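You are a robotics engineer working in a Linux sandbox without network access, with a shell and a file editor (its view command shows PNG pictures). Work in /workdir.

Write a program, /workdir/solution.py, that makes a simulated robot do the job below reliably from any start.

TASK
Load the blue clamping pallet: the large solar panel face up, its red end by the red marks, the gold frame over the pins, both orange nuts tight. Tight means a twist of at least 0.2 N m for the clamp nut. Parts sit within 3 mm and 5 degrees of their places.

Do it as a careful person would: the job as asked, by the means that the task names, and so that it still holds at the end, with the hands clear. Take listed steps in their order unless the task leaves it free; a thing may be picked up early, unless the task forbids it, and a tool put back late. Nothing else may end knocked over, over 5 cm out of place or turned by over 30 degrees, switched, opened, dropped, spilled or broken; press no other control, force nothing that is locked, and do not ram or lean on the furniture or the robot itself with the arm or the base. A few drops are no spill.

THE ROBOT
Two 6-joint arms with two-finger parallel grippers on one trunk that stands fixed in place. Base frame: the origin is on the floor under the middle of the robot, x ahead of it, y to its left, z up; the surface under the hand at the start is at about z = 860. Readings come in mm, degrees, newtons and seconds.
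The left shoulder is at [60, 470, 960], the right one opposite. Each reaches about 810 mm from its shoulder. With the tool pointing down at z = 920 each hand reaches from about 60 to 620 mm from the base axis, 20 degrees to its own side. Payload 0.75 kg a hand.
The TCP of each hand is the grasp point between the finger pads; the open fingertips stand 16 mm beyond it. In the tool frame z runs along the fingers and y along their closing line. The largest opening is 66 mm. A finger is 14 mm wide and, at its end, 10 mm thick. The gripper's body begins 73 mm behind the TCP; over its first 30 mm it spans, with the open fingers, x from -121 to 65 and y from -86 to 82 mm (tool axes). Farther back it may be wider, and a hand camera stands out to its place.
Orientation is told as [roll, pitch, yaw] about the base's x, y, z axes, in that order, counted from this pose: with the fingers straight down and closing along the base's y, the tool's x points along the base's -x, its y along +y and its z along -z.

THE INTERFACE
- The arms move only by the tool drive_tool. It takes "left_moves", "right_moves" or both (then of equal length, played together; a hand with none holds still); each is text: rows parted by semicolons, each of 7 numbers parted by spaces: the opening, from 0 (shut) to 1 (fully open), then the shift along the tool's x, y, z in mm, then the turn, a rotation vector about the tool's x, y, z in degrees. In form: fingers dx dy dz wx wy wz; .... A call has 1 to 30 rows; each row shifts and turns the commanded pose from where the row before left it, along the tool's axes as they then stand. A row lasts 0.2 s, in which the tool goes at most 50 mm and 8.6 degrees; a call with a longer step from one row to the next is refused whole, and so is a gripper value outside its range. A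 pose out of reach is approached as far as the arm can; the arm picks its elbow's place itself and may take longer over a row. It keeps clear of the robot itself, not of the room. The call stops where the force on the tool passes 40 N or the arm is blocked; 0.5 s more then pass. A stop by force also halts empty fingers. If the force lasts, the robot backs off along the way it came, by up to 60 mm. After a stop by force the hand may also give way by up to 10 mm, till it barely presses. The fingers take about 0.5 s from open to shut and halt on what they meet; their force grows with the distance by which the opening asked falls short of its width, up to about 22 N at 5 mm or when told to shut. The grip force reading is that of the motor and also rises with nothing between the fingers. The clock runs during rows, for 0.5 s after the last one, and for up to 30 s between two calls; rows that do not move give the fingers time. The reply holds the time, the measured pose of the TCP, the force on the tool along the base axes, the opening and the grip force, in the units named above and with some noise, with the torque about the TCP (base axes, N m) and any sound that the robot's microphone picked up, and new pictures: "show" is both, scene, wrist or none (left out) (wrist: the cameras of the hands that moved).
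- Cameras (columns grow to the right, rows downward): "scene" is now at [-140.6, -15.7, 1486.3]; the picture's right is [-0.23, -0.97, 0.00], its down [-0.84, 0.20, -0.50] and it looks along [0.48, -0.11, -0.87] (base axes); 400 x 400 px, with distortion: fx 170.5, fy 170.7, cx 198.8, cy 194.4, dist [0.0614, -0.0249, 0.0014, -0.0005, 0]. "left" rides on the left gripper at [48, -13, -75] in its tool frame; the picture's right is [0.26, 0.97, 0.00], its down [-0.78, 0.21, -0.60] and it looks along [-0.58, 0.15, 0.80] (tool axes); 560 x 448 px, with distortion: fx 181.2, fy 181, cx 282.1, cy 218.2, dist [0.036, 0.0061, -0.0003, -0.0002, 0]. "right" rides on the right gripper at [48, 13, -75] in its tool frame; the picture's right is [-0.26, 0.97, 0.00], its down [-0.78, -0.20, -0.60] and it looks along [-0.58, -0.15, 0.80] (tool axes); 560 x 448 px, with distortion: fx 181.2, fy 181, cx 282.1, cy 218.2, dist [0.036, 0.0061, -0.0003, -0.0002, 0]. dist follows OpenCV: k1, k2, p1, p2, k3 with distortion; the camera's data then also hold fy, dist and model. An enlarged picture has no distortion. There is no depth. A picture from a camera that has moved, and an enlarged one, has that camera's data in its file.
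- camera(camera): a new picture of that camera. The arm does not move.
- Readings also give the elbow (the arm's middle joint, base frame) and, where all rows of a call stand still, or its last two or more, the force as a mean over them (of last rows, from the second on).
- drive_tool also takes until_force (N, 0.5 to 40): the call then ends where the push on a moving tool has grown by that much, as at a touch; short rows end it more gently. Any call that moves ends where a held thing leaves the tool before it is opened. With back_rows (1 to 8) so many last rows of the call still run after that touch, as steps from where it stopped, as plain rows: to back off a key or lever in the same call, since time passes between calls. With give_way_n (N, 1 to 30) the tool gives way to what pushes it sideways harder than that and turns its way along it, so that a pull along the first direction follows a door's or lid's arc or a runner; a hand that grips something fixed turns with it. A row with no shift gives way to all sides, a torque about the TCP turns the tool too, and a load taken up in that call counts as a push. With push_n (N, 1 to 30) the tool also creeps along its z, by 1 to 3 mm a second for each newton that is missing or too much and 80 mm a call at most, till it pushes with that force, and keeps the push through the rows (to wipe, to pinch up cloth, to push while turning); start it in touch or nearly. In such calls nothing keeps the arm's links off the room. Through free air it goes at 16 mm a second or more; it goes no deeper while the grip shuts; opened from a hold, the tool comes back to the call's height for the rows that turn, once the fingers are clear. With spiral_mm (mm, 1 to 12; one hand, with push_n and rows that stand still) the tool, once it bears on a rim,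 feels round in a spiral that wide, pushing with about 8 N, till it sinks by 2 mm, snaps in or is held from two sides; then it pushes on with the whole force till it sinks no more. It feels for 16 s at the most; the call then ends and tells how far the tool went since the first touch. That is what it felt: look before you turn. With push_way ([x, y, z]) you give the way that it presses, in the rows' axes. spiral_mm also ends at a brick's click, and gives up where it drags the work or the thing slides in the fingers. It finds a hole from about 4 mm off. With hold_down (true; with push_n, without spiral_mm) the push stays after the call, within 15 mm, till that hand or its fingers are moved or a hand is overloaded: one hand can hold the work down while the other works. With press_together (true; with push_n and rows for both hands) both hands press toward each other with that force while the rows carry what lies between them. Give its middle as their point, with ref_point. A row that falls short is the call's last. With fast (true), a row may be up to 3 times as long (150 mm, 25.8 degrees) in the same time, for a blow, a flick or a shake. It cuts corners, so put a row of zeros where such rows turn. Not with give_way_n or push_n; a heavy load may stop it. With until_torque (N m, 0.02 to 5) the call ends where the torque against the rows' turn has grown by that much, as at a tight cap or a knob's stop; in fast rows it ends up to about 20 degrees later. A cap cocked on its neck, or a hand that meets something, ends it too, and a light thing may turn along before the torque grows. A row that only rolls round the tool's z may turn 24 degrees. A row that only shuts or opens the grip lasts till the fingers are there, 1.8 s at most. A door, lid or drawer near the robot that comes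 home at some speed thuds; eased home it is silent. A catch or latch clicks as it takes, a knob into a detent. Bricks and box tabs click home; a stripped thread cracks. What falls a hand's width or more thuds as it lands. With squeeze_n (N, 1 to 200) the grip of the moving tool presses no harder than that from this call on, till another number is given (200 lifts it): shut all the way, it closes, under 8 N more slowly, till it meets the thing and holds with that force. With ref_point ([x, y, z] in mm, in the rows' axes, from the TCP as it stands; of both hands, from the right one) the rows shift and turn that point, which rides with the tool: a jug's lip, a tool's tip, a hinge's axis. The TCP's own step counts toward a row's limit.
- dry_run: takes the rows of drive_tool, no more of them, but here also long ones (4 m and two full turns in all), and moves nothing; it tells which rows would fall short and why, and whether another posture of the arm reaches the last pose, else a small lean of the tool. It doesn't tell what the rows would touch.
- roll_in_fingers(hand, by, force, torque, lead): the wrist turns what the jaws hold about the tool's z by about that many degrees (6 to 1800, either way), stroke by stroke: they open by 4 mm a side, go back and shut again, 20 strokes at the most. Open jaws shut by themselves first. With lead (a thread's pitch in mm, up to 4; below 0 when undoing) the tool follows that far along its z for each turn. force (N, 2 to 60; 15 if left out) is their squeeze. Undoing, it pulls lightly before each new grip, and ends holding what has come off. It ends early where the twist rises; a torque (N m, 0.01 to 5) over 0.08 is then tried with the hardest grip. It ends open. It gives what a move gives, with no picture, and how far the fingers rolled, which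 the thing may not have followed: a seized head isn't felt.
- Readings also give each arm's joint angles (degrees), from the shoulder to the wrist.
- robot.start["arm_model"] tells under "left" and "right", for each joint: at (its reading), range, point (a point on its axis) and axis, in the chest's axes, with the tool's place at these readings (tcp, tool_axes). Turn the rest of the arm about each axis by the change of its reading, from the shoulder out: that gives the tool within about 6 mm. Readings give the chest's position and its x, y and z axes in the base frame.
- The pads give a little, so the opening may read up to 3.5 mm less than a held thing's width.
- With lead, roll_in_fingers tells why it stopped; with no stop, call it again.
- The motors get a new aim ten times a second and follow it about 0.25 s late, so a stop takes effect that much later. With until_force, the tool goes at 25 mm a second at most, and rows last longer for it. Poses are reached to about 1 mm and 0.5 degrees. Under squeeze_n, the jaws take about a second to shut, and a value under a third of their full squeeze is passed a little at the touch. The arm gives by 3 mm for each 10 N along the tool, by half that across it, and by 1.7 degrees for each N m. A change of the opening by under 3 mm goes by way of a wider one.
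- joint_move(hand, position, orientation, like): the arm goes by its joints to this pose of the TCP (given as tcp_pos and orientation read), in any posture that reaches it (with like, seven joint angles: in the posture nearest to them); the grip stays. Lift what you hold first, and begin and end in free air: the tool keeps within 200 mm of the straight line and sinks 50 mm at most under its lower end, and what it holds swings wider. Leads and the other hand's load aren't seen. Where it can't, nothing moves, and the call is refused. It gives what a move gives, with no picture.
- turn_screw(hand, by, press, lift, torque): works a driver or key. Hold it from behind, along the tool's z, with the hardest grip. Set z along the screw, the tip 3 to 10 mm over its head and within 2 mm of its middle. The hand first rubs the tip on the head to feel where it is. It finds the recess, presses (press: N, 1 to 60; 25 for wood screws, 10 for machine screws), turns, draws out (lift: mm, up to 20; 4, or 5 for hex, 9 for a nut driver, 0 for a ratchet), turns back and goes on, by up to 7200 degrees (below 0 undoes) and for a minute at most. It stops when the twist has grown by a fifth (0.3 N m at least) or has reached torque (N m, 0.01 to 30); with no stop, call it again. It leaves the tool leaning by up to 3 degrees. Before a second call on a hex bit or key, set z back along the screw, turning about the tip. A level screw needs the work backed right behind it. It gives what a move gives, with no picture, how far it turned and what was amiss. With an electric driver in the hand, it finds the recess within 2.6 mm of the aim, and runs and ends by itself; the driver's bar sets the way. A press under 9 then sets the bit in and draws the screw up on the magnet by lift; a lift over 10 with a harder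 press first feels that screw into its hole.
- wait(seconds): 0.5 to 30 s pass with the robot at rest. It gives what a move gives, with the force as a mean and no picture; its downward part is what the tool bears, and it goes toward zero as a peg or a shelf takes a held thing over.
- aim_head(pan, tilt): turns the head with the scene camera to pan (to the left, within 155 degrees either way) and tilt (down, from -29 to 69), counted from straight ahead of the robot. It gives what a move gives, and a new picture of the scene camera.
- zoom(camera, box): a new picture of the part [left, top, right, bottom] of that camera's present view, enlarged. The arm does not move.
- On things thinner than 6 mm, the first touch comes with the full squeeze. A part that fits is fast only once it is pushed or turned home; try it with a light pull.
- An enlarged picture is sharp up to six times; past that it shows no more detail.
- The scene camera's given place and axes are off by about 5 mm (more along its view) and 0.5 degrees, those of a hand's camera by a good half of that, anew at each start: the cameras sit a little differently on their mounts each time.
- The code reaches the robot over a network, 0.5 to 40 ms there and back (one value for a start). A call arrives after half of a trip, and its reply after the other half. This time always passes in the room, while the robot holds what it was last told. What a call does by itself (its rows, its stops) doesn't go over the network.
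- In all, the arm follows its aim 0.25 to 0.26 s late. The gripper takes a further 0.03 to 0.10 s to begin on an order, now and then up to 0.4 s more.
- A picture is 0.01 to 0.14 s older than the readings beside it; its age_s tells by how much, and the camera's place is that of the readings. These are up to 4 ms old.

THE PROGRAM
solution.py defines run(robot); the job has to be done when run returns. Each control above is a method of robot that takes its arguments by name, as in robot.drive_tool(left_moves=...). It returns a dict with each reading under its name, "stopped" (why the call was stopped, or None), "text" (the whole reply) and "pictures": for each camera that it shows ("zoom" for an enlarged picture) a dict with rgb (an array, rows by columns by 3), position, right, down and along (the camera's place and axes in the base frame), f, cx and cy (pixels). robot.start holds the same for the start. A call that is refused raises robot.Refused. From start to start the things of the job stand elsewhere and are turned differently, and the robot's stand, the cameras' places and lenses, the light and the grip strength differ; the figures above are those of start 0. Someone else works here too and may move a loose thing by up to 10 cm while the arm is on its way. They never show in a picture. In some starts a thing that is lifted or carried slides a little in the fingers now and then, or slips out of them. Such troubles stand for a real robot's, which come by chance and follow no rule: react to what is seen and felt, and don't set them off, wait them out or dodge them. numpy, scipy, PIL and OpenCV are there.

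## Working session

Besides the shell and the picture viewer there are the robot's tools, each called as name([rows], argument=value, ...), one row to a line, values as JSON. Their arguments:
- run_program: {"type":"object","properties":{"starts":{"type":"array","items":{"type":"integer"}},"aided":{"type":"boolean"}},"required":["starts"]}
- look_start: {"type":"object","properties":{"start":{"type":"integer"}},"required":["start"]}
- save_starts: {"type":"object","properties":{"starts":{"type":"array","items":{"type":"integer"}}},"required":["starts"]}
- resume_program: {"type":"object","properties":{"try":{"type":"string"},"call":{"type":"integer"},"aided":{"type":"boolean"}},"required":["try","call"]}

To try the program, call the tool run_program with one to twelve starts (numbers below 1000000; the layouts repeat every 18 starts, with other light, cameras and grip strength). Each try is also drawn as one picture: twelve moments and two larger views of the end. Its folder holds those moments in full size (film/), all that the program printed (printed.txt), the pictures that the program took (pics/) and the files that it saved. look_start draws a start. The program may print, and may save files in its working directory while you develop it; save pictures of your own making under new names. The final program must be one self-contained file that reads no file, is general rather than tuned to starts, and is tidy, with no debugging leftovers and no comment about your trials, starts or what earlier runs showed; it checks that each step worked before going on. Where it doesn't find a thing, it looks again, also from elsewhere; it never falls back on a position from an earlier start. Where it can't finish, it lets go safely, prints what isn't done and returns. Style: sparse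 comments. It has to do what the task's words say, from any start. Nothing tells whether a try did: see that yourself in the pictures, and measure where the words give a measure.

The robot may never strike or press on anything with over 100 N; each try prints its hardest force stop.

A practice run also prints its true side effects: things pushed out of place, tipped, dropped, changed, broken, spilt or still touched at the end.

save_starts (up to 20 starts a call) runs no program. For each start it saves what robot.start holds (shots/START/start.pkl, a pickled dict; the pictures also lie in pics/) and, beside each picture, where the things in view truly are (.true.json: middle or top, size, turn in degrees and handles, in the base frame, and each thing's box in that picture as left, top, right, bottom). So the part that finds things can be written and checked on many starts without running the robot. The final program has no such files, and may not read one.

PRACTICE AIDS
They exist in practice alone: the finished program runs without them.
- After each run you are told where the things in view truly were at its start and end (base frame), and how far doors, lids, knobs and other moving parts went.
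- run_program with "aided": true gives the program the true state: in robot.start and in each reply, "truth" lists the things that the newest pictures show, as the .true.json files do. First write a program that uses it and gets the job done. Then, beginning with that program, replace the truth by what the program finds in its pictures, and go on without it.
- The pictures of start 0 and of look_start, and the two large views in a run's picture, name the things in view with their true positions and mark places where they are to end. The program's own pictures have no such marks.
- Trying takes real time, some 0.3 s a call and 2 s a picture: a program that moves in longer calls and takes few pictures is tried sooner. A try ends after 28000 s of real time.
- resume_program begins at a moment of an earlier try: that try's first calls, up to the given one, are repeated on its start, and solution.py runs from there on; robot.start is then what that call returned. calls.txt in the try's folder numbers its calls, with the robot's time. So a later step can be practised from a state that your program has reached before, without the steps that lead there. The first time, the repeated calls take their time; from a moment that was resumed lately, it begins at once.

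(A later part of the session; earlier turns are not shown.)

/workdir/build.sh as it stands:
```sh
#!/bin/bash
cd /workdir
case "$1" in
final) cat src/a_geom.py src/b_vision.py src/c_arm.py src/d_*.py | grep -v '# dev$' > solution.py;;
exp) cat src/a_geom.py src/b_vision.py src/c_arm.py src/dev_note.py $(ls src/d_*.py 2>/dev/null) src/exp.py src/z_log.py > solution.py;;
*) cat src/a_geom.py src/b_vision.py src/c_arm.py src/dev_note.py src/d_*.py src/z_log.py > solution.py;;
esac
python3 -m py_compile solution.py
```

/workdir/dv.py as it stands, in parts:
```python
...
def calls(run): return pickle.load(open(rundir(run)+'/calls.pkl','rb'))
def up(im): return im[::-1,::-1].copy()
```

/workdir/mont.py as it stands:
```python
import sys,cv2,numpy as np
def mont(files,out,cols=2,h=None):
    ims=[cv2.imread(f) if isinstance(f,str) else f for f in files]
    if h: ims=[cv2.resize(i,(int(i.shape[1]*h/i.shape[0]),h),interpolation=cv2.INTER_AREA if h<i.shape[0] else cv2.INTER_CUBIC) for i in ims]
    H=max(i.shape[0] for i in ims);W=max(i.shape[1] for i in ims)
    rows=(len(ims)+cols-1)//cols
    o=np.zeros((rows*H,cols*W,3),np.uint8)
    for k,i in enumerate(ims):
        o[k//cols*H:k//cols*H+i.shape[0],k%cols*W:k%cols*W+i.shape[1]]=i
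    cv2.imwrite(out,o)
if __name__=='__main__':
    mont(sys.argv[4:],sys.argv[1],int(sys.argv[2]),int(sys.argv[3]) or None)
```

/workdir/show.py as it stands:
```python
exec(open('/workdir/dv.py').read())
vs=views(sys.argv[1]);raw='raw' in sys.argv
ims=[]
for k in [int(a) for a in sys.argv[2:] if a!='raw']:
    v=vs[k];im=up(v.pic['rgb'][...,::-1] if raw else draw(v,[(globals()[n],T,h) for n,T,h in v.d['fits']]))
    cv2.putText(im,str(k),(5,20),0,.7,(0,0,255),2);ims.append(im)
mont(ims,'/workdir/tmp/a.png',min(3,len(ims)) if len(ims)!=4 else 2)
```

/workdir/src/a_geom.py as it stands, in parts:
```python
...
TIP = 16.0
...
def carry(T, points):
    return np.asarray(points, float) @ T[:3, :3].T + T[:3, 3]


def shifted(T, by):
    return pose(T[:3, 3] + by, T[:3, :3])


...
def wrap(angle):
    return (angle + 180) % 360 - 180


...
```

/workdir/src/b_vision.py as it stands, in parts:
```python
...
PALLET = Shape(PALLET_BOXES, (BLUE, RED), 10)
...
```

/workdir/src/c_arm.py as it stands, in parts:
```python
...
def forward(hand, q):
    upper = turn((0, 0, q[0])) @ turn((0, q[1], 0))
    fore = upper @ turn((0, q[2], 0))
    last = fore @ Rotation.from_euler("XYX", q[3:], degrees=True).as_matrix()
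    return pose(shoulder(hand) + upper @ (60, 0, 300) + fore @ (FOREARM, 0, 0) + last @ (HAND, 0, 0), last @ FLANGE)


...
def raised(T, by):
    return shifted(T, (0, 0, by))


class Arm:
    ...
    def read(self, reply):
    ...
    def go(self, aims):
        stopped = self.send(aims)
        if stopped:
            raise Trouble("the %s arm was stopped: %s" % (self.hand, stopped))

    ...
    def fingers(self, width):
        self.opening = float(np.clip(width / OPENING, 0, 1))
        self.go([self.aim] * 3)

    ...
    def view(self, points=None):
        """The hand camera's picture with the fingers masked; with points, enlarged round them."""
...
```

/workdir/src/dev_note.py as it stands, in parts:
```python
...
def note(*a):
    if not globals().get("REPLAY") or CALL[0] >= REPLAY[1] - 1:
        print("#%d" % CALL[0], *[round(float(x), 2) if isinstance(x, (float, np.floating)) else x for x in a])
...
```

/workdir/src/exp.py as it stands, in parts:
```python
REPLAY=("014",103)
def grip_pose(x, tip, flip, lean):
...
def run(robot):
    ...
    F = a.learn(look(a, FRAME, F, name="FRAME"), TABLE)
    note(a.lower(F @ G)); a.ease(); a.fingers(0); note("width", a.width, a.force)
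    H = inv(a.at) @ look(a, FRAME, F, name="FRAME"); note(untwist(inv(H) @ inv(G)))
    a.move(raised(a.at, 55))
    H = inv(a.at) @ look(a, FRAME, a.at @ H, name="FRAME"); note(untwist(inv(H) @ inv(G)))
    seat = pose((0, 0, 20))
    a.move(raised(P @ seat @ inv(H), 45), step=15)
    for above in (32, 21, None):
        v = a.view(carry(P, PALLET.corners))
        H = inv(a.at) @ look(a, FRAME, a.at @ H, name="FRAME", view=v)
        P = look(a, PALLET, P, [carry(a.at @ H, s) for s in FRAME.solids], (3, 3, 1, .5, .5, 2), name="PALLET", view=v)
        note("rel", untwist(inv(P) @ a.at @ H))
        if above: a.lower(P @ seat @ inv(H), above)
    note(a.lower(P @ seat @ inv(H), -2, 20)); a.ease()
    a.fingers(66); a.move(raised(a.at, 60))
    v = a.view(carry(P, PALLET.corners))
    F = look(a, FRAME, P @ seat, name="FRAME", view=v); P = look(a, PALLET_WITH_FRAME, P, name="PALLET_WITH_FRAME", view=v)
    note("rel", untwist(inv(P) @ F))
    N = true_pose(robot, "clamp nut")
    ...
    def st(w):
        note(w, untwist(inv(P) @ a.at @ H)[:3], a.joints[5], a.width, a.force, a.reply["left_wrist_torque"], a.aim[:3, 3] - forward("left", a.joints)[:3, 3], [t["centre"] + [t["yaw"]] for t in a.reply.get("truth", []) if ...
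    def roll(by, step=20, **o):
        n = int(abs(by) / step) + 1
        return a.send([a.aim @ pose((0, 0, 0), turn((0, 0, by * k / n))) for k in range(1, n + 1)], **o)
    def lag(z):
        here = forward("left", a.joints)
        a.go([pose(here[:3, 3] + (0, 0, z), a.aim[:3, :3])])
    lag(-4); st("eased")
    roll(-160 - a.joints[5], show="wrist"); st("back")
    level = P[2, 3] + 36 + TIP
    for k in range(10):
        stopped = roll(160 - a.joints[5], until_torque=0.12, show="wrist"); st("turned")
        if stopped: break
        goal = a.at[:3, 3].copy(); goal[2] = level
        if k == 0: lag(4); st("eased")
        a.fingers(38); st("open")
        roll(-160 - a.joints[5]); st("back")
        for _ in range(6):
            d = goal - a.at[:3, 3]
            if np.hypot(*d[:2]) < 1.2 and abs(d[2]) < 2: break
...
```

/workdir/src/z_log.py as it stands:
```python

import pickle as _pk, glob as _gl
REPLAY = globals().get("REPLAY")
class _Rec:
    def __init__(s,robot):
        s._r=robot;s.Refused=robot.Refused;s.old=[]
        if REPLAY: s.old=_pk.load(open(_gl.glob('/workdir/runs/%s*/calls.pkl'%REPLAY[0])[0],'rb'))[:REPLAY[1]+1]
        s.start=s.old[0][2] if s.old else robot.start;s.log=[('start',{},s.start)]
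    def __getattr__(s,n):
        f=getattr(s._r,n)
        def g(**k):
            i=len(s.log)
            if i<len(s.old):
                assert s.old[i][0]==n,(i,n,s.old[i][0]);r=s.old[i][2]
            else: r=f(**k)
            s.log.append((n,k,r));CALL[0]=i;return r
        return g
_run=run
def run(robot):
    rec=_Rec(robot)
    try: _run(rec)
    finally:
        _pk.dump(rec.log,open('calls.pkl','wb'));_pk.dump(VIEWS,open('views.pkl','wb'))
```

```bash
cd /workdir && head -36 runs/016_start16/printed.txt | cut -c1-200;  python3 show.py 016 23 24 raw
```

```text
#102    low [ 0.79  1.1  -1.35  0.37 -0.06  0.26] [-4.8  0.  15.1] -13.13
#102 True
#102 rel [ 62.77   0.56  37.35  -0.25  -0.45 149.74]
#104 eased [62.14 -0.16 35.92] -59.5 24.2 [-5.1  7.6  1. ] [-0.51, -0.17, -0.02] [-0.19 -0.64 -2.68] [[376.0, 121.0, 878.0, -148.0], [324.0, 89.0, 902.0, 87.0], [475.0, 316.0, 867.0, -120.0]]
#105 back [61.    0.65 35.99] -159.1 23.8 [-7.   9.9  1.1] [-0.26, -0.18, -0.31] [-1.86 -0.04 -2.82] [[300.0, 144.0, 878.0, -66.0], [324.0, 88.0, 902.0, 173.0]]
#106 turned [61.67  0.87 34.85] 158.3 23.8 [-3.3  5.1  2.4] [-0.15, -0.19, 0.09] [-1.67  0.51 -1.69] [[300.0, 144.0, 878.0, -66.0], [324.0, 88.0, 901.0, -144.0]]
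#107 eased [61.65  0.39 34.78] 158.6 23.8 [-9.4 10.  -5.8] [-0.4, -0.26, 0.02] [ 0.12 -0.17  3.98] [[300.0, 144.0, 878.0, -66.0], [324.0, 88.0, 901.0, -144.0]]
#108 open [61.64  0.88 36.27] 158.6 37.9 [-6.6  8.  -2.3] [-0.25, -0.18, 0.06] [-0.15  0.21  2.48] [[300.0, 144.0, 878.0, -66.0], [324.0, 88.0, 901.0, -144.0]]
#109 back [60.61  1.72 36.24] -159.2 37.9 [ 1.9 -4.   1.9] [0.23, 0.2, -0.02] [-1.21  0.31  2.52] [[300.0, 144.0, 878.0, -66.0], [324.0, 88.0, 901.0, -144.0]]
#110 fix [60.63  0.9  33.75] -159.8 37.9 [ 4.4 -5.2  2.8] [0.28, 0.22, 0.03] [-1.99 -0.03  1.86] [[300.0, 144.0, 878.0, -66.0], [324.0, 88.0, 901.0, -144.0]]
#111 shut [61.    0.74 33.25] -159.8 24.2 [ 0.2 -1.3  3.2] [0.18, 0.15, 0.02] [-1.63  0.04  2.36] [[300.0, 144.0, 878.0, -66.0], [324.0, 88.0, 901.0, -144.0]]
#112 turned [60.47  0.27 33.27] 159.4 24.2 [-0.3  0.5  0.3] [0.27, 0.08, 0.03] [-1.98 -0.64  2.34] [[300.0, 144.0, 878.0, -66.0], [324.0, 88.0, 900.0, -104.0]]
#113 open [60.47  0.69 32.94] 160.0 38.0 [-2.7  4.2  0.3] [-0.09, -0.03, 0.02] [-2.22 -0.3   2.67] [[300.0, 144.0, 878.0, -66.0], [324.0, 88.0, 900.0, -105.0]]
#114 back [60.64  0.06 31.96] -159.3 38.0 [-1.1  2.4 -0.3] [-0.26, -0.12, 0.02] [-1.56 -0.64  3.64] [[300.0, 144.0, 878.0, -66.0], [324.0, 88.0, 900.0, -105.0]]
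#115 shut [60.65  0.06 31.96] -159.9 24.1 [-1.6 -0.1 -0.2] [-0.12, -0.09, -0.03] [-1.56 -0.64  3.64] [[300.0, 144.0, 878.0, -66.0], [324.0, 88.0, 900.0, -105.0]]
#116 turned [60.84  0.52 32.44] 159.1 24.1 [-1.7  2.3  0.1] [0.14, 0.07, 0.05] [-1.85 -0.23  3.17] [[300.0, 144.0, 878.0, -67.0], [324.0, 89.0, 899.0, -62.0]]
#117 open [60.84  0.52 32.44] 159.8 38.0 [-6.   8.3 -1.7] [-0.31, -0.13, 0.06] [-1.85 -0.23  3.17] [[300.0, 144.0, 878.0, -67.0], [324.0, 88.0, 899.0, -63.0]]
#118 back [61.01  0.06 31.95] -159.0 38.0 [-1.4  1.6  0.4] [0.07, -0.01, 0.0] [-1.28 -0.45  3.64] [[300.0, 144.0, 878.0, -67.0], [324.0, 88.0, 899.0, -63.0]]
#119 shut [61.01  0.06 31.95] -159.6 23.7 [-0.5  0.9  0. ] [-0.13, -0.02, -0.06] [-1.28 -0.45  3.64] [[300.0, 144.0, 878.0, -67.0], [324.0, 88.0, 899.0, -63.0]]
#120 turned [61.21  0.36 31.94] 159.1 23.7 [ 2.2 -4.3  1. ] [0.27, 0.09, 0.05] [-1.48 -0.16  3.67] [[300.0, 145.0, 878.0, -67.0], [324.0, 88.0, 899.0, -22.0]]
#121 open [61.21  0.36 31.94] 159.6 37.5 [-1.8  1.8 -0.9] [-0.28, -0.13, 0.01] [-1.48 -0.16  3.67] [[300.0, 145.0, 878.0, -67.0], [324.0, 88.0, 898.0, -22.0]]
#122 back [60.64  0.06 31.96] -159.5 37.5 [ 0.9 -0.9  1.8] [0.11, 0.14, 0.03] [-1.56 -0.64  3.64] [[300.0, 145.0, 878.0, -67.0], [324.0, 88.0, 898.0, -22.0]]
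#123 shut [61.02 -0.07 31.14] -159.8 24.5 [-1.6 -0.4  0.8] [0.26, 0.05, 0.02] [-1.23 -0.52  4.45] [[300.0, 145.0, 878.0, -67.0], [324.0, 88.0, 898.0, -22.0]]
#124 turned [60.86 -0.71 30.66] 159.1 24.5 [-0.1  0.7 -1. ] [0.01, 0.07, 0.05] [-1.21 -1.13  4.92] [[301.0, 145.0, 878.0, -67.0], [324.0, 89.0, 898.0, 17.0]]
#125 open [60.85 -0.71 30.66] 159.9 38.2 [ 2.5 -2.8  0.7] [0.29, 0.12, -0.03] [-1.21 -1.13  4.92] [[301.0, 145.0, 878.0, -67.0], [324.0, 89.0, 897.0, 17.0]]
#126 back [60.65 -0.07 31.14] -159.2 38.2 [-0.6  0.8  0.8] [0.15, 0.07, -0.03] [-1.51 -0.72  4.45] [[301.0, 145.0, 878.0, -67.0], [324.0, 89.0, 897.0, 17.0]]
#127 shut [60.65 -0.07 31.14] -159.7 24.0 [ 1.6 -3.3  3.5] [0.39, 0.05, -0.1] [-1.51 -0.72  4.45] [[301.0, 145.0, 878.0, -67.0], [324.0, 88.0, 897.0, 17.0]]
#128 turned [61.67 -0.31 30.65] 159.2 24.1 [-1.4  0.7 -0.3] [-0.15, -0.23, -0.01] [-0.76 -0.38  4.95] [[301.0, 145.0, 878.0, -68.0], [324.0, 88.0, 896.0, 61.0]]
#129 open [61.67 -0.7  30.66] 159.7 38.0 [-3.6  4.6 -2. ] [-0.26, -0.14, 0.03] [-0.55 -0.66  4.92] [[301.0, 145.0, 878.0, -68.0], [324.0, 88.0, 896.0, 60.0]]
#130 back [61.01 -0.07 31.14] -159.1 38.0 [-0.7 -0.5 -0.5] [0.19, 0.09, 0.02] [-1.23 -0.52  4.45] [[301.0, 145.0, 878.0, -68.0], [324.0, 88.0, 896.0, 60.0]]
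#131 shut [61.38 -0.07 31.13] -159.4 23.7 [-0.1  0.9  1.4] [0.23, 0.16, -0.01] [-0.95 -0.32  4.45] [[301.0, 145.0, 878.0, -68.0], [324.0, 88.0, 896.0, 60.0]]
#132 turned [61.67  0.07 30.63] 158.6 23.7 [-3.1  2.4  0.9] [-0.12, -0.28, 0.01] [-0.96 -0.1   4.97] [[301.0, 145.0, 878.0, -68.0], [324.0, 88.0, 896.0, 100.0]]
#133 open [61.68 -1.08 30.68] 159.2 37.9 [-5.4  7.8 -2.3] [-0.27, -0.14, 0.02] [-0.35 -0.95  4.9 ] [[301.0, 145.0, 878.0, -68.0], [324.0, 88.0, 896.0, 100.0]]
#134 back [60.64  0.1  31.64] -159.1 37.9 [ 4.1 -6.4  1.8] [0.31, 0.1, -0.01] [-1.6  -0.59  3.95] [[301.0, 145.0, 878.0, -68.0], [324.0, 88.0, 896.0, 100.0]]
#135 shut [61.01 -0.07 31.14] -159.4 24.2 [ 3.6 -6.5  4.3] [0.33, 0.15, -0.04] [-1.23 -0.52  4.45] [[301.0, 145.0, 878.0, -68.0], [324.0, 88.0, 896.0, 100.0]]
#136 stopped left stopped in row 11 (left hand): the torque grew by the amount asked; the commanded pose is now the measured one [333.71  89.42 908.24] [-5.1  5.9 -0.6]
```

View /workdir/tmp/a.png

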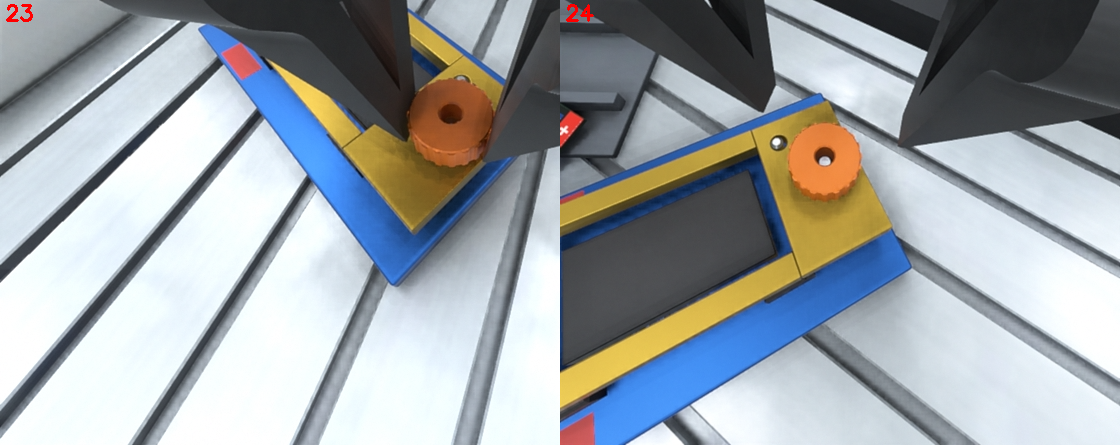

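```bash
cd /workdir && head -3 runs/016_start16/calls.txt; tail -3 runs/016_start16/calls.txt; cat > t3.py <<'EOF'
exec(open('dv.py').read())
c=calls('016');print([r['left_gripper_force'] for n,k,r in c[104:] if n=='drive_tool'])
print(c[143][2]['text'][:700])
print([t for t in c[143][2]['truth'] if 'nut' in t['name']])
EOF
python3 t3.py
python3 - <<'EOF'
e=open('/workdir/src/exp.py').read()
e=e.replace('REPLAY=("014",103)','REPLAY=("016",135)')
e=e.replace('''    for k in range(10):
        stopped''','''    for k in range(7):
        stopped''')
e=e[:e.index("    a.view(carry(P, PALLET.corners))\n    for k in range(3):\n        lag(-14)")]
e+='''    def still():
        ts = [a.read(robot.drive_tool(left_moves="0 0 0 0 0 0 0"))["left_wrist_torque"][2] for _ in range(2)]; return ts
    lag(-3)
    for k in range(10):
        roll(9, 5, show="wrist"); st("turn"); note(still())
    for L in (-7, -11):
      for k in range(4):
        lag(L); roll(9, 5, show="wrist"); st("turn%d" % L); note(still())
'''
open('/workdir/src/exp.py','w').write(e)
EOF
./build.sh exp
```

```text
1 2.2 s drive_tool
2 3.9 s drive_tool
3 4.0 s zoom
145 178.0 s drive_tool
146 179.1 s drive_tool
147 179.2 s zoom
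[20.1, 20.1, 20.0, 19.9, 0.0, 0.1, 0.0, 19.3, 19.6, 0.1, 0.1, 19.8, 20.3, 0.2, 0.1, 20.2, 20.1, 0.0, 0.1, 20.0, 19.8, 0.1, 0.1, 19.3, 19.8, 0.0, 0.2, 19.7, 19.7, 0.0, 0.0, 20.2, 20.1, 19.7, 19.9, 20.2, 20.0, 20.0, 20.1, 19.8, 0.1, 0.0]
clock: 175.9
left_tcp_pos: [328.1, 85.6, 901.7]
left_orientation: [-0.9, -0.7, -159.6]
left_ft_force: [-4.4, 3.6, 10.5]
left_wrist_torque: [-0.09, 0.05, 0.23]
left_width: 23.8
left_gripper_force: 20.1
left_joint angles: [54.9, 26.8, 0.0, 82.2, 0.5, 72.0, -104.9]
left_elbow: [169.5, 314.8, 1200.0]
right_tcp_pos: [300.2, -441.2, 1079.3]
right_orientation: [0.0, -0.3, 19.8]
right_ft_force: [0.0, 0.1, 0.4]
right_wrist_torque: [0.0, 0.02, -0.03]
right_width: 66.1
right_gripper_force: 0.0
right_joint angles: [6.9, -22.5, 0.0, 108.9, 0.0, 93.3, -12.9]
right_elbow: [0.3, -476.4, 1260.9]
left joints allow a turn about the tool's z of: [70.0, -280.0]
chest position: [0.2, -0.4, 959.8]
chest axes: [[1.
[{'name': 'clamp nut', 'centre': [331.0, 81.0, 896.0], 'size': [25.0, 25.0, 14.0], 'yaw': -96.0, 'tilt': 0, 'foot_top_z': [888.0, 903.0]}]
```

resume_program(try="016_start16", call=135, aided=true)

```text
start 16: the program ran to its end; ended at 217 s after 63 calls; force stops 0; side effects: cp frame is still touched; cp nut0 is still touched; picture: runs/017_start16/film.png
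truly, at the start (base frame, mm): clamping pallet middle [376.0, 121.0, 878.0], turned -148.0 degrees; large solar panel middle [400.0, -38.0, 869.0], turned -92.0 degrees; clamp frame middle [351.0, 278.0, 864.0], turned 160.0 degrees; clamp nut middle [372.0, 414.0, 867.0], turned 83.0 degrees; clamp nut middle [475.0, 316.0, 867.0], turned -120.0 degrees; rubber stamp middle [555.0, -212.0, 890.0], turned -2.0 degrees; belt switch middle [575.0, 305.0, 924.0], turned to 50.0 degrees (shut 0.0, open 100.0); stopper switch middle [575.0, 250.0, 924.0], turned to 0.0 degrees (shut 0.0, open 90.0); clamp switch middle [575.0, 195.0, 924.0], turned to 0.0 degrees (shut 0.0, open 90.0); ink pad middle [553.0, -150.0, 865.0], turned -90.0 degrees; ribbed parts board middle [363.0, -96.0, 867.0], turned -59.0 degrees; main switch middle [575.0, 85.0, 923.0], turned to 90.0 degrees (shut 0.0, open 90.0); pass bin middle [680.0, -165.0, 877.0], turned -90.0 degrees; emergency stop button middle [575.0, 20.0, 939.0], slid to 0.0 (shut 0.0, open 8.0)
truly, at the end (base frame, mm): clamping pallet middle [374.0, 126.0, 878.0], turned -126.0 degrees; large solar panel middle [400.0, -38.0, 869.0], turned -92.0 degrees; clamp frame middle [374.0, 125.0, 885.0], turned -126.0 degrees; clamp nut middle [338.0, 76.0, 895.0], turned -26.0 degrees; ribbed parts board middle [363.0, -96.0, 867.0], turned -59.0 degrees; reset button middle [575.0, 140.0, 917.0], slid to -0.0 (shut 0.0, open 4.0); emergency stop button middle [575.0, 20.0, 939.0], slid to 0.0 (shut 0.0, open 8.0); wiping sponge middle [550.0, -72.0, 871.0]; ink pad middle [553.0, -150.0, 865.0], turned -90.0 degrees; belt switch middle [575.0, 305.0, 924.0], turned to 50.0 degrees (shut 0.0, open 100.0); rubber stamp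 middle [555.0, -212.0, 890.0], turned -2.0 degrees; antistatic brush middle [692.0, -72.0, 869.0], turned 10.0 degrees; solar panel middle [750.0, 120.0, 861.0], turned -82.0 degrees; cracked solar panel middle [750.0, 30.0, 861.0], turned -70.0 degrees; pass bin middle [680.0, -165.0, 877.0], turned -90.0 degrees; supplies cupboard door middle [260.0, 120.0, 463.0], turned to 0.0 degrees (shut 0.0, open 110.0)
truly, parts that move: belt switch turns from 0 (shut) to 100 (open) degrees: 50 at the start, 50 to 50 on the way, 50 at the end; stopper switch turns from 0 (shut) to 90 (open) degrees: 0 at the start, 0 to 0 on the way, 0 at the end; clamp switch turns from 0 (shut) to 90 (open) degrees: 0 at the start, 0 to 0 on the way, 0 at the end; main switch turns from 0 (shut) to 90 (open) degrees: 90 at the start, 90 to 90 on the way, 90 at the end; emergency stop button slides from 0 (shut) to 8 (open) mm: 0 at the start, 0 to 0 on the way, 0 at the end; reset button slides from 0 (shut) to 4 (open) mm: -0 at the start, -0 to -0 on the way, -0 at the end; supplies cupboard door turns from 0 (shut) to 110 (open) degrees: 0 at the start, 0 to 0 on the way, 0 at the end

#152 turn [60.91  1.91 30.22] -106.3 24.0 [-2.5  3.8  1.5] [-0.13, -0.13, 0.18] [-0.85  1.19 -2.  ] [[303.0, 144.0, 878.0, -69.0], [325.0, 87.0, 895.0, 63.0], [475.0, 316.0, 867.0, -120.0]]
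#154 [-0.02, -0.01]
#155 turn [60.92  1.96 30.22] -97.4 23.7 [-0.4 -0.6  5.3] [0.16, 0.07, 0.23] [-0.85  1.19 -2.  ] [[305.0, 145.0, 878.0, -71.0], [325.0, 87.0, 895.0, 55.0], [475.0, 316.0, 867.0, -120.0]]
#157 [-0.02, -0.12]
#158 turn [60.12  1.86 29.39] -87.7 23.7 [ 0.4 -1.3  4.5] [0.09, 0.07, 0.18] [-1.45  0.64 -1.2 ] [[308.0, 146.0, 878.0, -74.0], [325.0, 87.0, 895.0, 46.0], [475.0, 316.0, 867.0, -120.0]]
#160 [0.19, -0.05]
#161 turn [60.15  1.9  29.39] -79.3 23.7 [-2.8  5.2  0.5] [-0.31, -0.09, 0.0] [-1.45  0.64 -1.2 ] [[312.0, 147.0, 878.0, -78.0], [325.0, 87.0, 895.0, 39.0]]
#163 [-0.04, -0.13]
#164 turn [60.17  2.49 29.88] -70.5 23.7 [-2.8  2.3  3.4] [-0.1, -0.02, 0.18] [-1.75  1.06 -1.68] [[318.0, 148.0, 878.0, -83.0], [326.0, 87.0, 895.0, 30.0], [475.0, 316.0, 867.0, -120.0]]
#166 [0.19, -0.11]
#168 turn-7 [59.73  4.29 29.02] -61.4 23.7 [-1.1  1.1  8. ] [0.24, 0.22, 0.22] [-1.35  1.06 -6.11] [[323.0, 147.0, 878.0, -86.0], [327.0, 86.0, 895.0, 22.0], [475.0, 316.0, 867.0, -120.0]]
#170 [0.02, -0.05]
#172 turn-7 [59.75  6.04 26.34] -52.4 23.8 [-6.1  7.1  6.5] [0.01, 0.01, 0.13] [-0.84  1.17 -5.49] [[327.0, 146.0, 878.0, -89.0], [328.0, 85.0, 895.0, 13.0]]
#174 [-0.04, 0.01]
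#176 turn-7 [59.77  7.47 25.82] -44.2 23.7 [-3.6  3.8  7.9] [0.5, 0.11, 0.44] [-0.58  0.81 -6.83] [[335.0, 145.0, 878.0, -96.0], [329.0, 84.0, 895.0, 4.0]]
#178 [0.4, 0.36]
#180 turn-7 [58.6   8.87 25.29] -35.1 24.0 [-4.6  3.8  8.6] [0.57, 0.16, 0.46] [-1.1   0.94 -6.49] [[346.0, 142.0, 878.0, -104.0], [331.0, 83.0, 895.0, -5.0], [475.0, 316.0, 867.0, -120.0]]
#182 [0.36, 0.35]
#184 turn-11 [57.78 11.16 25.58] -26.5 24.0 [-8.2  7.7 10.6] [0.22, -0.29, 0.54] [ -1.86   1.17 -10.78] [[355.0, 138.0, 878.0, -112.0], [333.0, 82.0, 895.0, -12.0]]
#186 [0.47, 0.48]
#188 turn-11 [57.8  12.36 25.2 ] -17.3 24.0 [-3.3  3.3 14.4] [0.27, 0.04, 0.49] [ -1.02   0.83 -10.66] [[363.0, 134.0, 878.0, -117.0], [335.0, 80.0, 895.0, -18.0]]
#190 [0.43, 0.34]
#192 turn-11 [56.98 14.25 25.48] -7.8 24.2 [-9.9 10.8 10.2] [-0.06, -0.31, 0.4] [ -1.75   1.   -11.28] [[370.0, 129.0, 878.0, -124.0], [336.0, 78.0, 895.0, -24.0]]
#194 [0.36, 0.33]
#196 turn-11 [56.99 15.96 25.58] 1.3 24.3 [-5.3  5.  12.8] [0.1, 0.04, 0.38] [ -1.     0.81 -10.64] [[374.0, 126.0, 878.0, -126.0], [338.0, 76.0, 895.0, -26.0]]
#198 [0.31, 0.27]
```

```bash
cd /workdir && head -14 runs/017_start16/printed.txt | cut -c1-170; cat > t3.py <<'EOF'
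exec(open('dv.py').read())
c=calls('017')
for k in range(136,len(c)):
    r=c[k][2]
    if 'left_wrist_torque' in r:
        t={x['name']:x for x in r['truth'] if x['centre'][1]<200}
        print(k,r['left_joint angles'][6],r['left_wrist_torque'][2],r['left_ft_force'][2],t['clamp nut']['yaw'],t['clamping pallet']['yaw'],wrap(t['clamp nut']['yaw']-t['clamping pallet']['yaw']))
EOF
python3 t3.py | paste - - 
```

```text
#134 back [60.64  0.1  31.64] -159.1 37.9 [ 4.1 -6.4  1.8] [0.31, 0.1, -0.01] [-1.6  -0.59  3.95] [[301.0, 145.0, 878.0, -68.0], [324.0, 88.0, 896.0, 100.0]]
#135 shut [61.01 -0.07 31.14] -159.4 24.2 [ 3.6 -6.5  4.3] [0.33, 0.15, -0.04] [-1.23 -0.52  4.45] [[301.0, 145.0, 878.0, -68.0], [324.0, 88.0, 896.0, 100.0]]
#137 turn [60.88  1.59 31.54] -151.3 24.1 [ 1.3 -3.3 10.8] [0.32, 0.38, 0.16] [-0.9   1.03 -3.33] [[302.0, 144.0, 878.0, -68.0], [325.0, 88.0, 896.0, 92.0]]
#139 [0.04, 0.09]
#140 turn [60.5   1.46 31.05] -142.1 24.1 [-3.9  2.9  6.4] [-0.01, -0.02, 0.11] [-1.08  0.71 -2.83] [[302.0, 144.0, 878.0, -68.0], [325.0, 88.0, 896.0, 83.0]]
#142 [0.03, 0.07]
#143 turn [60.47  1.51 31.04] -133.1 24.5 [-2.6  2.2  2.1] [-0.12, -0.1, -0.02] [-1.08  0.71 -2.83] [[302.0, 144.0, 878.0, -68.0], [325.0, 88.0, 896.0, 76.0]]
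#145 [0.04, -0.06]
#146 turn [60.46  1.42 30.22] -124.1 24.2 [-3.8  4.5  1.1] [-0.06, -0.11, -0.05] [-1.03  0.63 -2.02] [[302.0, 144.0, 878.0, -68.0], [325.0, 88.0, 895.0, 71.0]]
#148 [0.01, -0.02]
#149 turn [60.91  1.86 30.22] -115.0 24.0 [-1.6  2.4  1.2] [-0.05, -0.1, -0.05] [-0.85  1.19 -2.  ] [[302.0, 144.0, 878.0, -68.0], [325.0, 88.0, 895.0, 69.0], [475.0, 316
#151 [0.09, -0.02]
#152 turn [60.91  1.91 30.22] -106.3 24.0 [-2.5  3.8  1.5] [-0.13, -0.13, 0.18] [-0.85  1.19 -2.  ] [[303.0, 144.0, 878.0, -69.0], [325.0, 87.0, 895.0, 63.0], [475.0, 316
#154 [-0.02, -0.01]
136 159.2 0.0 13.2 100.0 -68.0 168.0	137 151.3 0.16 10.8 92.0 -68.0 160.0
138 151.1 0.04 10.2 92.0 -68.0 160.0	139 151.0 0.09 9.1 92.0 -68.0 160.0
140 142.1 0.11 6.4 83.0 -68.0 151.0	141 141.7 0.03 5.4 83.0 -68.0 151.0
142 141.7 0.07 5.9 83.0 -68.0 151.0	143 133.1 -0.02 2.1 76.0 -68.0 144.0
144 132.7 0.04 5.2 76.0 -68.0 144.0	145 132.7 -0.06 3.7 76.0 -68.0 144.0
146 124.1 -0.05 1.1 71.0 -68.0 139.0	147 123.7 0.01 8.2 71.0 -68.0 139.0
148 123.7 -0.02 5.2 72.0 -68.0 140.0	149 115.0 -0.05 1.2 69.0 -68.0 137.0
150 114.8 0.09 5.8 69.0 -68.0 137.0	151 114.8 -0.02 7.3 69.0 -68.0 137.0
152 106.3 0.18 1.5 63.0 -69.0 132.0	153 105.5 -0.02 0.1 62.0 -69.0 131.0
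154 105.5 -0.01 0.2 62.0 -69.0 131.0	155 97.4 0.23 5.3 55.0 -71.0 126.0
156 96.7 -0.02 8.4 54.0 -71.0 125.0	157 96.7 -0.12 4.7 54.0 -71.0 125.0
158 87.7 0.18 4.5 46.0 -74.0 120.0	159 87.5 0.19 5.2 46.0 -74.0 120.0
160 87.5 -0.05 7.7 46.0 -75.0 121.0	161 79.3 0.0 0.5 39.0 -78.0 117.0
162 78.7 -0.04 5.8 37.0 -78.0 115.0	163 78.7 -0.13 0.8 37.0 -79.0 116.0
164 70.5 0.18 3.4 30.0 -83.0 113.0	165 70.0 0.19 2.3 29.0 -83.0 112.0
166 69.9 -0.11 2.9 28.0 -83.0 111.0	167 69.9 -0.1 6.0 27.0 -84.0 111.0
168 61.4 0.22 8.0 22.0 -86.0 108.0	169 60.5 0.02 6.3 20.0 -86.0 106.0
170 60.4 -0.05 5.8 19.0 -87.0 106.0	171 60.3 0.0 6.8 18.0 -87.0 105.0
172 52.4 0.13 6.5 13.0 -89.0 102.0	173 51.5 -0.04 5.5 11.0 -89.0 100.0
174 51.5 0.01 4.0 10.0 -90.0 100.0	175 51.5 -0.05 6.3 10.0 -90.0 100.0
176 44.2 0.44 7.9 4.0 -96.0 100.0	177 43.8 0.4 8.5 4.0 -96.0 100.0
178 43.8 0.36 9.0 3.0 -96.0 99.0	179 43.4 0.26 6.7 3.0 -96.0 99.0
180 35.1 0.46 8.6 -5.0 -104.0 99.0	181 34.9 0.36 5.6 -5.0 -104.0 99.0
182 34.8 0.35 6.0 -5.0 -104.0 99.0	183 34.7 0.35 13.2 -5.0 -105.0 100.0
184 26.5 0.54 10.6 -12.0 -112.0 100.0	185 26.2 0.47 11.4 -12.0 -112.0 100.0
186 26.1 0.48 11.1 -12.0 -112.0 100.0	187 25.6 0.36 14.0 -13.0 -112.0 99.0
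188 17.3 0.49 14.4 -18.0 -117.0 99.0	189 16.9 0.43 14.2 -18.0 -117.0 99.0
190 16.8 0.34 14.9 -18.0 -117.0 99.0	191 16.7 0.35 10.6 -18.0 -117.0 99.0
192 7.8 0.4 10.2 -24.0 -124.0 100.0	193 7.6 0.36 9.7 -24.0 -124.0 100.0
194 7.5 0.33 9.9 -24.0 -124.0 100.0	195 7.1 0.26 10.1 -25.0 -124.0 99.0
196 -1.3 0.38 12.8 -26.0 -126.0 100.0	197 -1.7 0.31 14.8 -26.0 -126.0 100.0
198 -1.8 0.27 13.1 -26.0 -126.0 100.0	
```

```bash
cd /workdir && python3 - <<'EOF'
e=open('/workdir/src/exp.py').read()
e=e[:e.index("    def still():")]
e+='''    def regrip():
        goal = a.at[:3, 3].copy(); goal[2] = P[2, 3] + 37 + TIP
        lag(4); a.fingers(34)
        for _ in range(10):
            d = goal - a.at[:3, 3]
            if np.hypot(*d[:2]) < 1.2 and abs(d[2]) < 1.5: break
            a.go([shifted(a.aim, d)])
        a.fingers(0); st("shut")
    for tq in (0.1, 0.15, 0.2, 0.25, 0.3, 0.35):
        regrip(); a.go([raised(a.aim, forward("left", a.joints)[2, 3] - a.aim[2, 3] - 6)], ); st("press")
        roll(45, 4, until_torque=tq, show="wrist"); st("turn %s" % tq)
    regrip(); r = a.read(robot.roll_in_fingers(hand="left", by=60, force=60, torque=0.3, lead=0.01)); print(r["text"][-200:])
    a.view(); st("end")
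'''
open('/workdir/src/exp.py','w').write(e)
EOF
./build.sh exp
```

```text
(no output)
```

resume_program(try="016_start16", call=135, aided=true)

```text
start 16: the program ran to its end; ended at 252 s after 79 calls; force stops 0; side effects: none; picture: runs/018_start16/film.png
truly, at the start (base frame, mm): clamping pallet middle [376.0, 121.0, 878.0], turned -148.0 degrees; large solar panel middle [400.0, -38.0, 869.0], turned -92.0 degrees; clamp frame middle [351.0, 278.0, 864.0], turned 160.0 degrees; clamp nut middle [372.0, 414.0, 867.0], turned 83.0 degrees; clamp nut middle [475.0, 316.0, 867.0], turned -120.0 degrees; rubber stamp middle [555.0, -212.0, 890.0], turned -2.0 degrees; belt switch middle [575.0, 305.0, 924.0], turned to 50.0 degrees (shut 0.0, open 100.0); stopper switch middle [575.0, 250.0, 924.0], turned to 0.0 degrees (shut 0.0, open 90.0); clamp switch middle [575.0, 195.0, 924.0], turned to 0.0 degrees (shut 0.0, open 90.0); ink pad middle [553.0, -150.0, 865.0], turned -90.0 degrees; ribbed parts board middle [363.0, -96.0, 867.0], turned -59.0 degrees; main switch middle [575.0, 85.0, 923.0], turned to 90.0 degrees (shut 0.0, open 90.0); pass bin middle [680.0, -165.0, 877.0], turned -90.0 degrees; emergency stop button middle [575.0, 20.0, 939.0], slid to 0.0 (shut 0.0, open 8.0)
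truly, at the end (base frame, mm): clamping pallet middle [343.0, 161.0, 878.0], turned -112.0 degrees; large solar panel middle [400.0, -38.0, 869.0], turned -92.0 degrees; clamp frame middle [343.0, 160.0, 885.0], turned -112.0 degrees; clamp nut middle [320.0, 104.0, 895.0], turned -10.0 degrees; ribbed parts board middle [363.0, -96.0, 867.0], turned -59.0 degrees; emergency stop button middle [575.0, 20.0, 939.0], slid to 0.0 (shut 0.0, open 8.0); wiping sponge middle [550.0, -72.0, 871.0]; ink pad middle [553.0, -150.0, 865.0], turned -90.0 degrees; rubber stamp middle [555.0, -212.0, 890.0], turned -2.0 degrees; antistatic brush middle [692.0, -72.0, 869.0], turned 10.0 degrees; pass bin middle [680.0, -165.0, 877.0], turned -90.0 degrees; cracked solar panel middle [750.0, 30.0, 861.0], turned -70.0 degrees; solar panel middle [750.0, 120.0, 861.0], turned -82.0 degrees
truly, parts that move: belt switch turns from 0 (shut) to 100 (open) degrees: 50 at the start, 50 to 50 on the way, 50 at the end; stopper switch turns from 0 (shut) to 90 (open) degrees: 0 at the start, 0 to 0 on the way, 0 at the end; clamp switch turns from 0 (shut) to 90 (open) degrees: 0 at the start, 0 to 0 on the way, 0 at the end; main switch turns from 0 (shut) to 90 (open) degrees: 90 at the start, 90 to 90 on the way, 90 at the end; emergency stop button slides from 0 (shut) to 8 (open) mm: 0 at the start, 0 to 0 on the way, 0 at the end; reset button slides from 0 (shut) to 4 (open) mm: -0 at the start, -0 to -0 on the way, -0 at the end
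11] [ 0.76 -1.42 -3.  ] [[304.0, 143.0, 878.0, -69.0], [327.0, 86.0, 895.0, 65.0], [475.0, 316.0, 867.0, -120.0]]
#160 press [63.36  4.8  33.15] -107.0 23.6 [-3.1  3.6  4. ] [0.34, 0.24, 0.12] [ 0.56 -1.13 -5.99] [[305.0, 143.0, 878.0, -69.0], [327.0, 86.0, 895.0, 64.0], [475.0, 316.0, 867.0, -120.0]]
#161 turn 0.2 [63.83  7.19 32.64] -62.5 24.2 [-4.5  5.9 -0.3] [0.03, 0.0, 0.04] [-0.39  0.8  -5.48] [[317.0, 142.0, 878.0, -80.0], [328.0, 82.0, 895.0, 29.0], [475.0, 316.0, 867.0, -120.0]]
#174 shut [62.98  9.13 35.79] -61.3 23.9 [-1.  -1.1  5.7] [0.14, 0.07, -0.08] [-0.52  0.61 -6.71] [[318.0, 141.0, 878.0, -81.0], [328.0, 81.0, 895.0, 43.0], [475.0, 316.0, 867.0, -120.0]]
#175 press [62.98  9.   34.96] -61.4 23.8 [-3.3  6.4 -0.9] [-0.22, -0.15, -0.13] [-0.47  0.54 -5.18] [[318.0, 141.0, 878.0, -81.0], [327.0, 81.0, 895.0, 46.0], [475.0, 316.0, 867.0, -120.0]]
#176 turn 0.25 [64.4   9.49 34.62] -17.3 24.0 [-0.6 -1.5  5.7] [0.1, 0.07, 0.05] [ 0.23  1.55 -4.85] [[329.0, 142.0, 878.0, -93.0], [326.0, 81.0, 895.0, 14.0]]
#185 shut [64.5   8.7  35.63] -17.0 24.0 [-8.5 10.2 -0.2] [-0.17, -0.04, 0.16] [ 2.1  -1.01  0.45] [[331.0, 142.0, 878.0, -96.0], [324.0, 82.0, 896.0, 12.0]]
#186 press [64.5   9.85 35.62] -17.1 24.0 [-1.6  0.7  5.4] [0.32, 0.24, -0.01] [ 1.5  -0.15 -5.96] [[332.0, 141.0, 878.0, -97.0], [325.0, 81.0, 895.0, 10.0]]
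#187 turn 0.3 [64.7  11.56 34.44] 26.4 23.9 [-1.7  0.6  3.6] [0.06, 0.15, 0.32] [ 0.5   1.26 -4.75] [[345.0, 141.0, 878.0, -107.0], [327.0, 82.0, 895.0, -6.0]]
#200 shut [65.52 13.44 37.59] 28.0 0.1 [ 2.1 -3.   2.1] [0.18, 0.15, -0.01] [ 0.95 -0.02 -1.64] [[346.0, 153.0, 878.0, -109.0], [326.0, 95.0, 895.0, -7.0]]
#201 press [65.53 14.44 37.08] 28.0 0.1 [ 2.8 -2.3  4.1] [0.23, 0.27, -0.01] [ 0.43  0.72 -5.46] [[346.0, 153.0, 878.0, -109.0], [326.0, 95.0, 895.0, -7.0]]
#202 turn 0.35 [68.02 14.73 35.39] 72.3 0.1 [-4.2  4.5 -0.8] [-0.34, -0.12, 0.06] [ 2.04  2.5  -3.78] [[346.0, 153.0, 878.0, -108.0], [327.0, 95.0, 895.0, -6.0]]
#212 shut [67.64 14.24 36.73] 72.4 0.0 [-6.9  8.7 -2.6] [-0.29, -0.13, 0.01] [ 1.61 -0.18 -0.17] [[343.0, 161.0, 878.0, -112.0], [320.0, 104.0, 895.0, -10.0]]
st position: [0.4, -0.4, 959.8]
chest axes: [[1.0, 0.0, 0.0], [0.0, 1.0, 0.0], [0.0, 0.0, 1.0]]
head pan, tilt: [10.4, 38.8]
fingers rolled: 0.0
strokes: 0
stopped: the jaws are shut, and hold nothing
#214 end [67.64 14.78 37.23] 72.4 0.0 [-4.6  7.2 -1.4] [-0.25, -0.15, 0.0] [ 1.33  0.23 -0.66] [[343.0, 161.0, 878.0, -112.0], [320.0, 104.0, 895.0, -10.0]]
```

```bash
cd /workdir && head -12 runs/018_start16/printed.txt | cut -c1-170; sed -i 's/017/018/' t3.py; python3 t3.py | paste - - ; python3 - <<'EOF'
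exec(open('/workdir/dv.py').read())
c=calls('018')
mont([up(c[k][2]['pictures']['left']['rgb'][...,::-1]) for k in (161,176,187,202)],'tmp/a.png',2)
EOF
```

```text
#134 back [60.64  0.1  31.64] -159.1 37.9 [ 4.1 -6.4  1.8] [0.31, 0.1, -0.01] [-1.6  -0.59  3.95] [[301.0, 145.0, 878.0, -68.0], [324.0, 88.0, 896.0, 100.0]]
#135 shut [61.01 -0.07 31.14] -159.4 24.2 [ 3.6 -6.5  4.3] [0.33, 0.15, -0.04] [-1.23 -0.52  4.45] [[301.0, 145.0, 878.0, -68.0], [324.0, 88.0, 896.0, 100.0]]
#141 shut [61.01 -1.15 33.7 ] -159.7 24.0 [-6.9  9.7  0.4] [-0.26, -0.33, -0.01] [-0.16 -2.28  8.96] [[301.0, 145.0, 879.0, -68.0], [324.0, 89.0, 897.0, 100.0]]
#142 press [61.35  2.12 33.07] -159.7 24.0 [ 1.2 -2.8 13.9] [0.35, 0.22, 0.02] [-1.62  0.35 -5.3 ] [[302.0, 142.0, 878.0, -68.0], [325.0, 86.0, 896.0, 99.0]]
#143 stopped left stopped in row 7 (left hand): the torque grew by the amount asked; the commanded pose is now the measured one [335.36  87.09 910.02] [-2.6  2.8  0.5]
#143 turn 0.1 [60.93  2.59 32.38] -142.5 24.0 [-2.6  2.8  0.5] [-0.25, -0.31, -0.1] [0. 0. 0.] [[302.0, 142.0, 878.0, -68.0], [325.0, 86.0, 896.0, 84.0]]
#147 shut [61.38  2.44 35.4 ] -143.2 24.4 [-4.8  7.6  0.3] [-0.25, -0.31, -0.06] [ 1.57 -1.14  2.6 ] [[302.0, 144.0, 878.0, -68.0], [325.0, 87.0, 896.0, 85.0]]
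#148 press [61.73  4.35 35.34] -143.2 24.4 [ 0.2 -2.4  2. ] [0.36, 0.22, 0.0] [ 0.84  0.47 -5.91] [[303.0, 142.0, 878.0, -68.0], [326.0, 85.0, 896.0, 85.0]]
#149 stopped left stopped in row 12 (left hand): the torque grew by the amount asked; the commanded pose is now the measured one [335.39  84.48 911.82] [-2.1  2.6 -0.6]
#149 turn 0.15 [62.42  5.17 34.15] -106.5 23.7 [-2.1  2.6 -0.6] [-0.23, -0.08, 0.09] [0. 0. 0.] [[304.0, 142.0, 878.0, -68.0], [327.0, 85.0, 895.0, 65.0], [475.0, 316.0, 
#159 shut [63.36  4.41 33.15] -107.1 23.6 [-4.1  4.8 -0.7] [0.11, 0.13, 0.11] [ 0.76 -1.42 -3.  ] [[304.0, 143.0, 878.0, -69.0], [327.0, 86.0, 895.0, 65.0], [475.0, 316.0
#160 press [63.36  4.8  33.15] -107.0 23.6 [-3.1  3.6  4. ] [0.34, 0.24, 0.12] [ 0.56 -1.13 -5.99] [[305.0, 143.0, 878.0, -69.0], [327.0, 86.0, 895.0, 64.0], [475.0, 316.
136 159.2 -0.03 2.4 100.0 -68.0 168.0	137 159.3 -0.01 -2.1 100.0 -68.0 168.0
138 159.3 -0.01 -3.3 100.0 -68.0 168.0	139 159.5 -0.02 -2.2 100.0 -68.0 168.0
140 159.7 -0.05 -4.5 100.0 -68.0 168.0	141 159.7 -0.01 0.4 100.0 -68.0 168.0
142 159.7 0.02 13.9 99.0 -68.0 167.0	143 142.5 -0.1 0.5 84.0 -68.0 152.0
144 143.0 -0.03 -0.2 84.0 -68.0 152.0	145 143.2 0.03 -2.4 85.0 -68.0 153.0
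146 143.2 0.02 -4.3 85.0 -68.0 153.0	147 143.2 -0.06 0.3 85.0 -68.0 153.0
148 143.2 0.0 2.0 85.0 -68.0 153.0	149 106.5 0.09 -0.6 65.0 -68.0 133.0
150 106.8 -0.03 0.0 65.0 -69.0 134.0	151 106.8 0.01 0.0 64.0 -69.0 133.0
152 106.8 -0.02 -4.1 64.0 -69.0 133.0	153 106.8 0.01 -3.7 64.0 -69.0 133.0
154 106.7 -0.01 12.8 64.0 -69.0 133.0	155 106.8 0.04 14.6 64.0 -69.0 133.0
156 106.9 0.0 3.5 64.0 -69.0 133.0	157 106.9 -0.02 -1.6 64.0 -69.0 133.0
158 106.9 -0.03 -2.7 64.0 -69.0 133.0	159 107.1 0.11 -0.7 65.0 -69.0 134.0
160 107.0 0.12 4.0 64.0 -69.0 133.0	161 62.5 0.04 -0.3 29.0 -80.0 109.0
162 62.3 -0.08 -4.8 28.0 -81.0 109.0	163 61.8 0.03 -1.0 28.0 -81.0 109.0
164 61.8 0.02 0.6 30.0 -81.0 111.0	165 61.8 -0.02 2.9 31.0 -81.0 112.0
166 61.8 0.0 4.9 32.0 -81.0 113.0	167 61.8 -0.04 3.4 33.0 -81.0 114.0
168 61.8 -0.04 -0.7 34.0 -81.0 115.0	169 61.9 -0.06 -2.8 35.0 -81.0 116.0
170 62.0 -0.03 -2.7 36.0 -81.0 117.0	171 61.9 0.04 -0.8 37.0 -81.0 118.0
172 61.6 0.02 3.1 38.0 -81.0 119.0	173 61.6 -0.05 3.7 39.0 -81.0 120.0
174 61.3 -0.08 5.7 43.0 -81.0 124.0	175 61.4 -0.13 -0.9 46.0 -81.0 127.0
176 17.3 0.05 5.7 14.0 -93.0 107.0	177 17.2 -0.05 -4.3 13.0 -94.0 107.0
178 17.2 -0.01 -1.9 13.0 -94.0 107.0	179 17.2 -0.05 -0.9 14.0 -94.0 108.0
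180 17.2 0.0 4.1 14.0 -94.0 108.0	181 17.2 -0.04 3.4 14.0 -94.0 108.0
182 17.2 0.0 3.5 14.0 -94.0 108.0	183 17.1 0.02 -2.5 14.0 -94.0 108.0
184 17.1 0.0 -2.8 14.0 -94.0 108.0	185 17.0 0.16 -0.2 12.0 -96.0 108.0
186 17.1 -0.01 5.4 10.0 -97.0 107.0	187 -26.4 0.32 3.6 -6.0 -107.0 101.0
188 -27.4 0.13 -4.0 -7.0 -108.0 101.0	189 -27.9 0.02 -2.8 -7.0 -109.0 102.0
190 -27.9 -0.03 -1.7 -7.0 -109.0 102.0	191 -27.9 -0.02 -0.5 -7.0 -109.0 102.0
192 -27.9 0.01 1.4 -7.0 -109.0 102.0	193 -27.9 0.0 3.2 -7.0 -109.0 102.0
194 -27.9 -0.03 3.2 -7.0 -109.0 102.0	195 -28.0 0.01 1.9 -7.0 -109.0 102.0
196 -28.0 -0.01 -1.4 -7.0 -109.0 102.0	197 -28.0 0.0 -4.1 -7.0 -109.0 102.0
198 -28.0 -0.01 -3.6 -7.0 -109.0 102.0	199 -28.0 0.0 4.1 -7.0 -109.0 102.0
200 -28.0 -0.01 2.1 -7.0 -109.0 102.0	201 -28.0 -0.01 4.1 -7.0 -109.0 102.0
202 -72.3 0.06 -0.8 -6.0 -108.0 102.0	203 -72.3 -0.02 -3.2 -7.0 -108.0 101.0
204 -72.3 -0.05 2.1 -10.0 -112.0 102.0	205 -72.3 0.0 -0.9 -10.0 -112.0 102.0
206 -72.3 0.02 4.0 -10.0 -112.0 102.0	207 -72.3 -0.01 4.0 -10.0 -112.0 102.0
208 -72.3 -0.01 3.9 -10.0 -112.0 102.0	209 -72.4 0.04 0.5 -10.0 -112.0 102.0
210 -72.4 0.04 -3.9 -10.0 -112.0 102.0	211 -72.4 0.04 -2.6 -10.0 -112.0 102.0
212 -72.4 0.01 -2.6 -10.0 -112.0 102.0	213 -72.4 0.0 -1.4 -10.0 -112.0 102.0
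```

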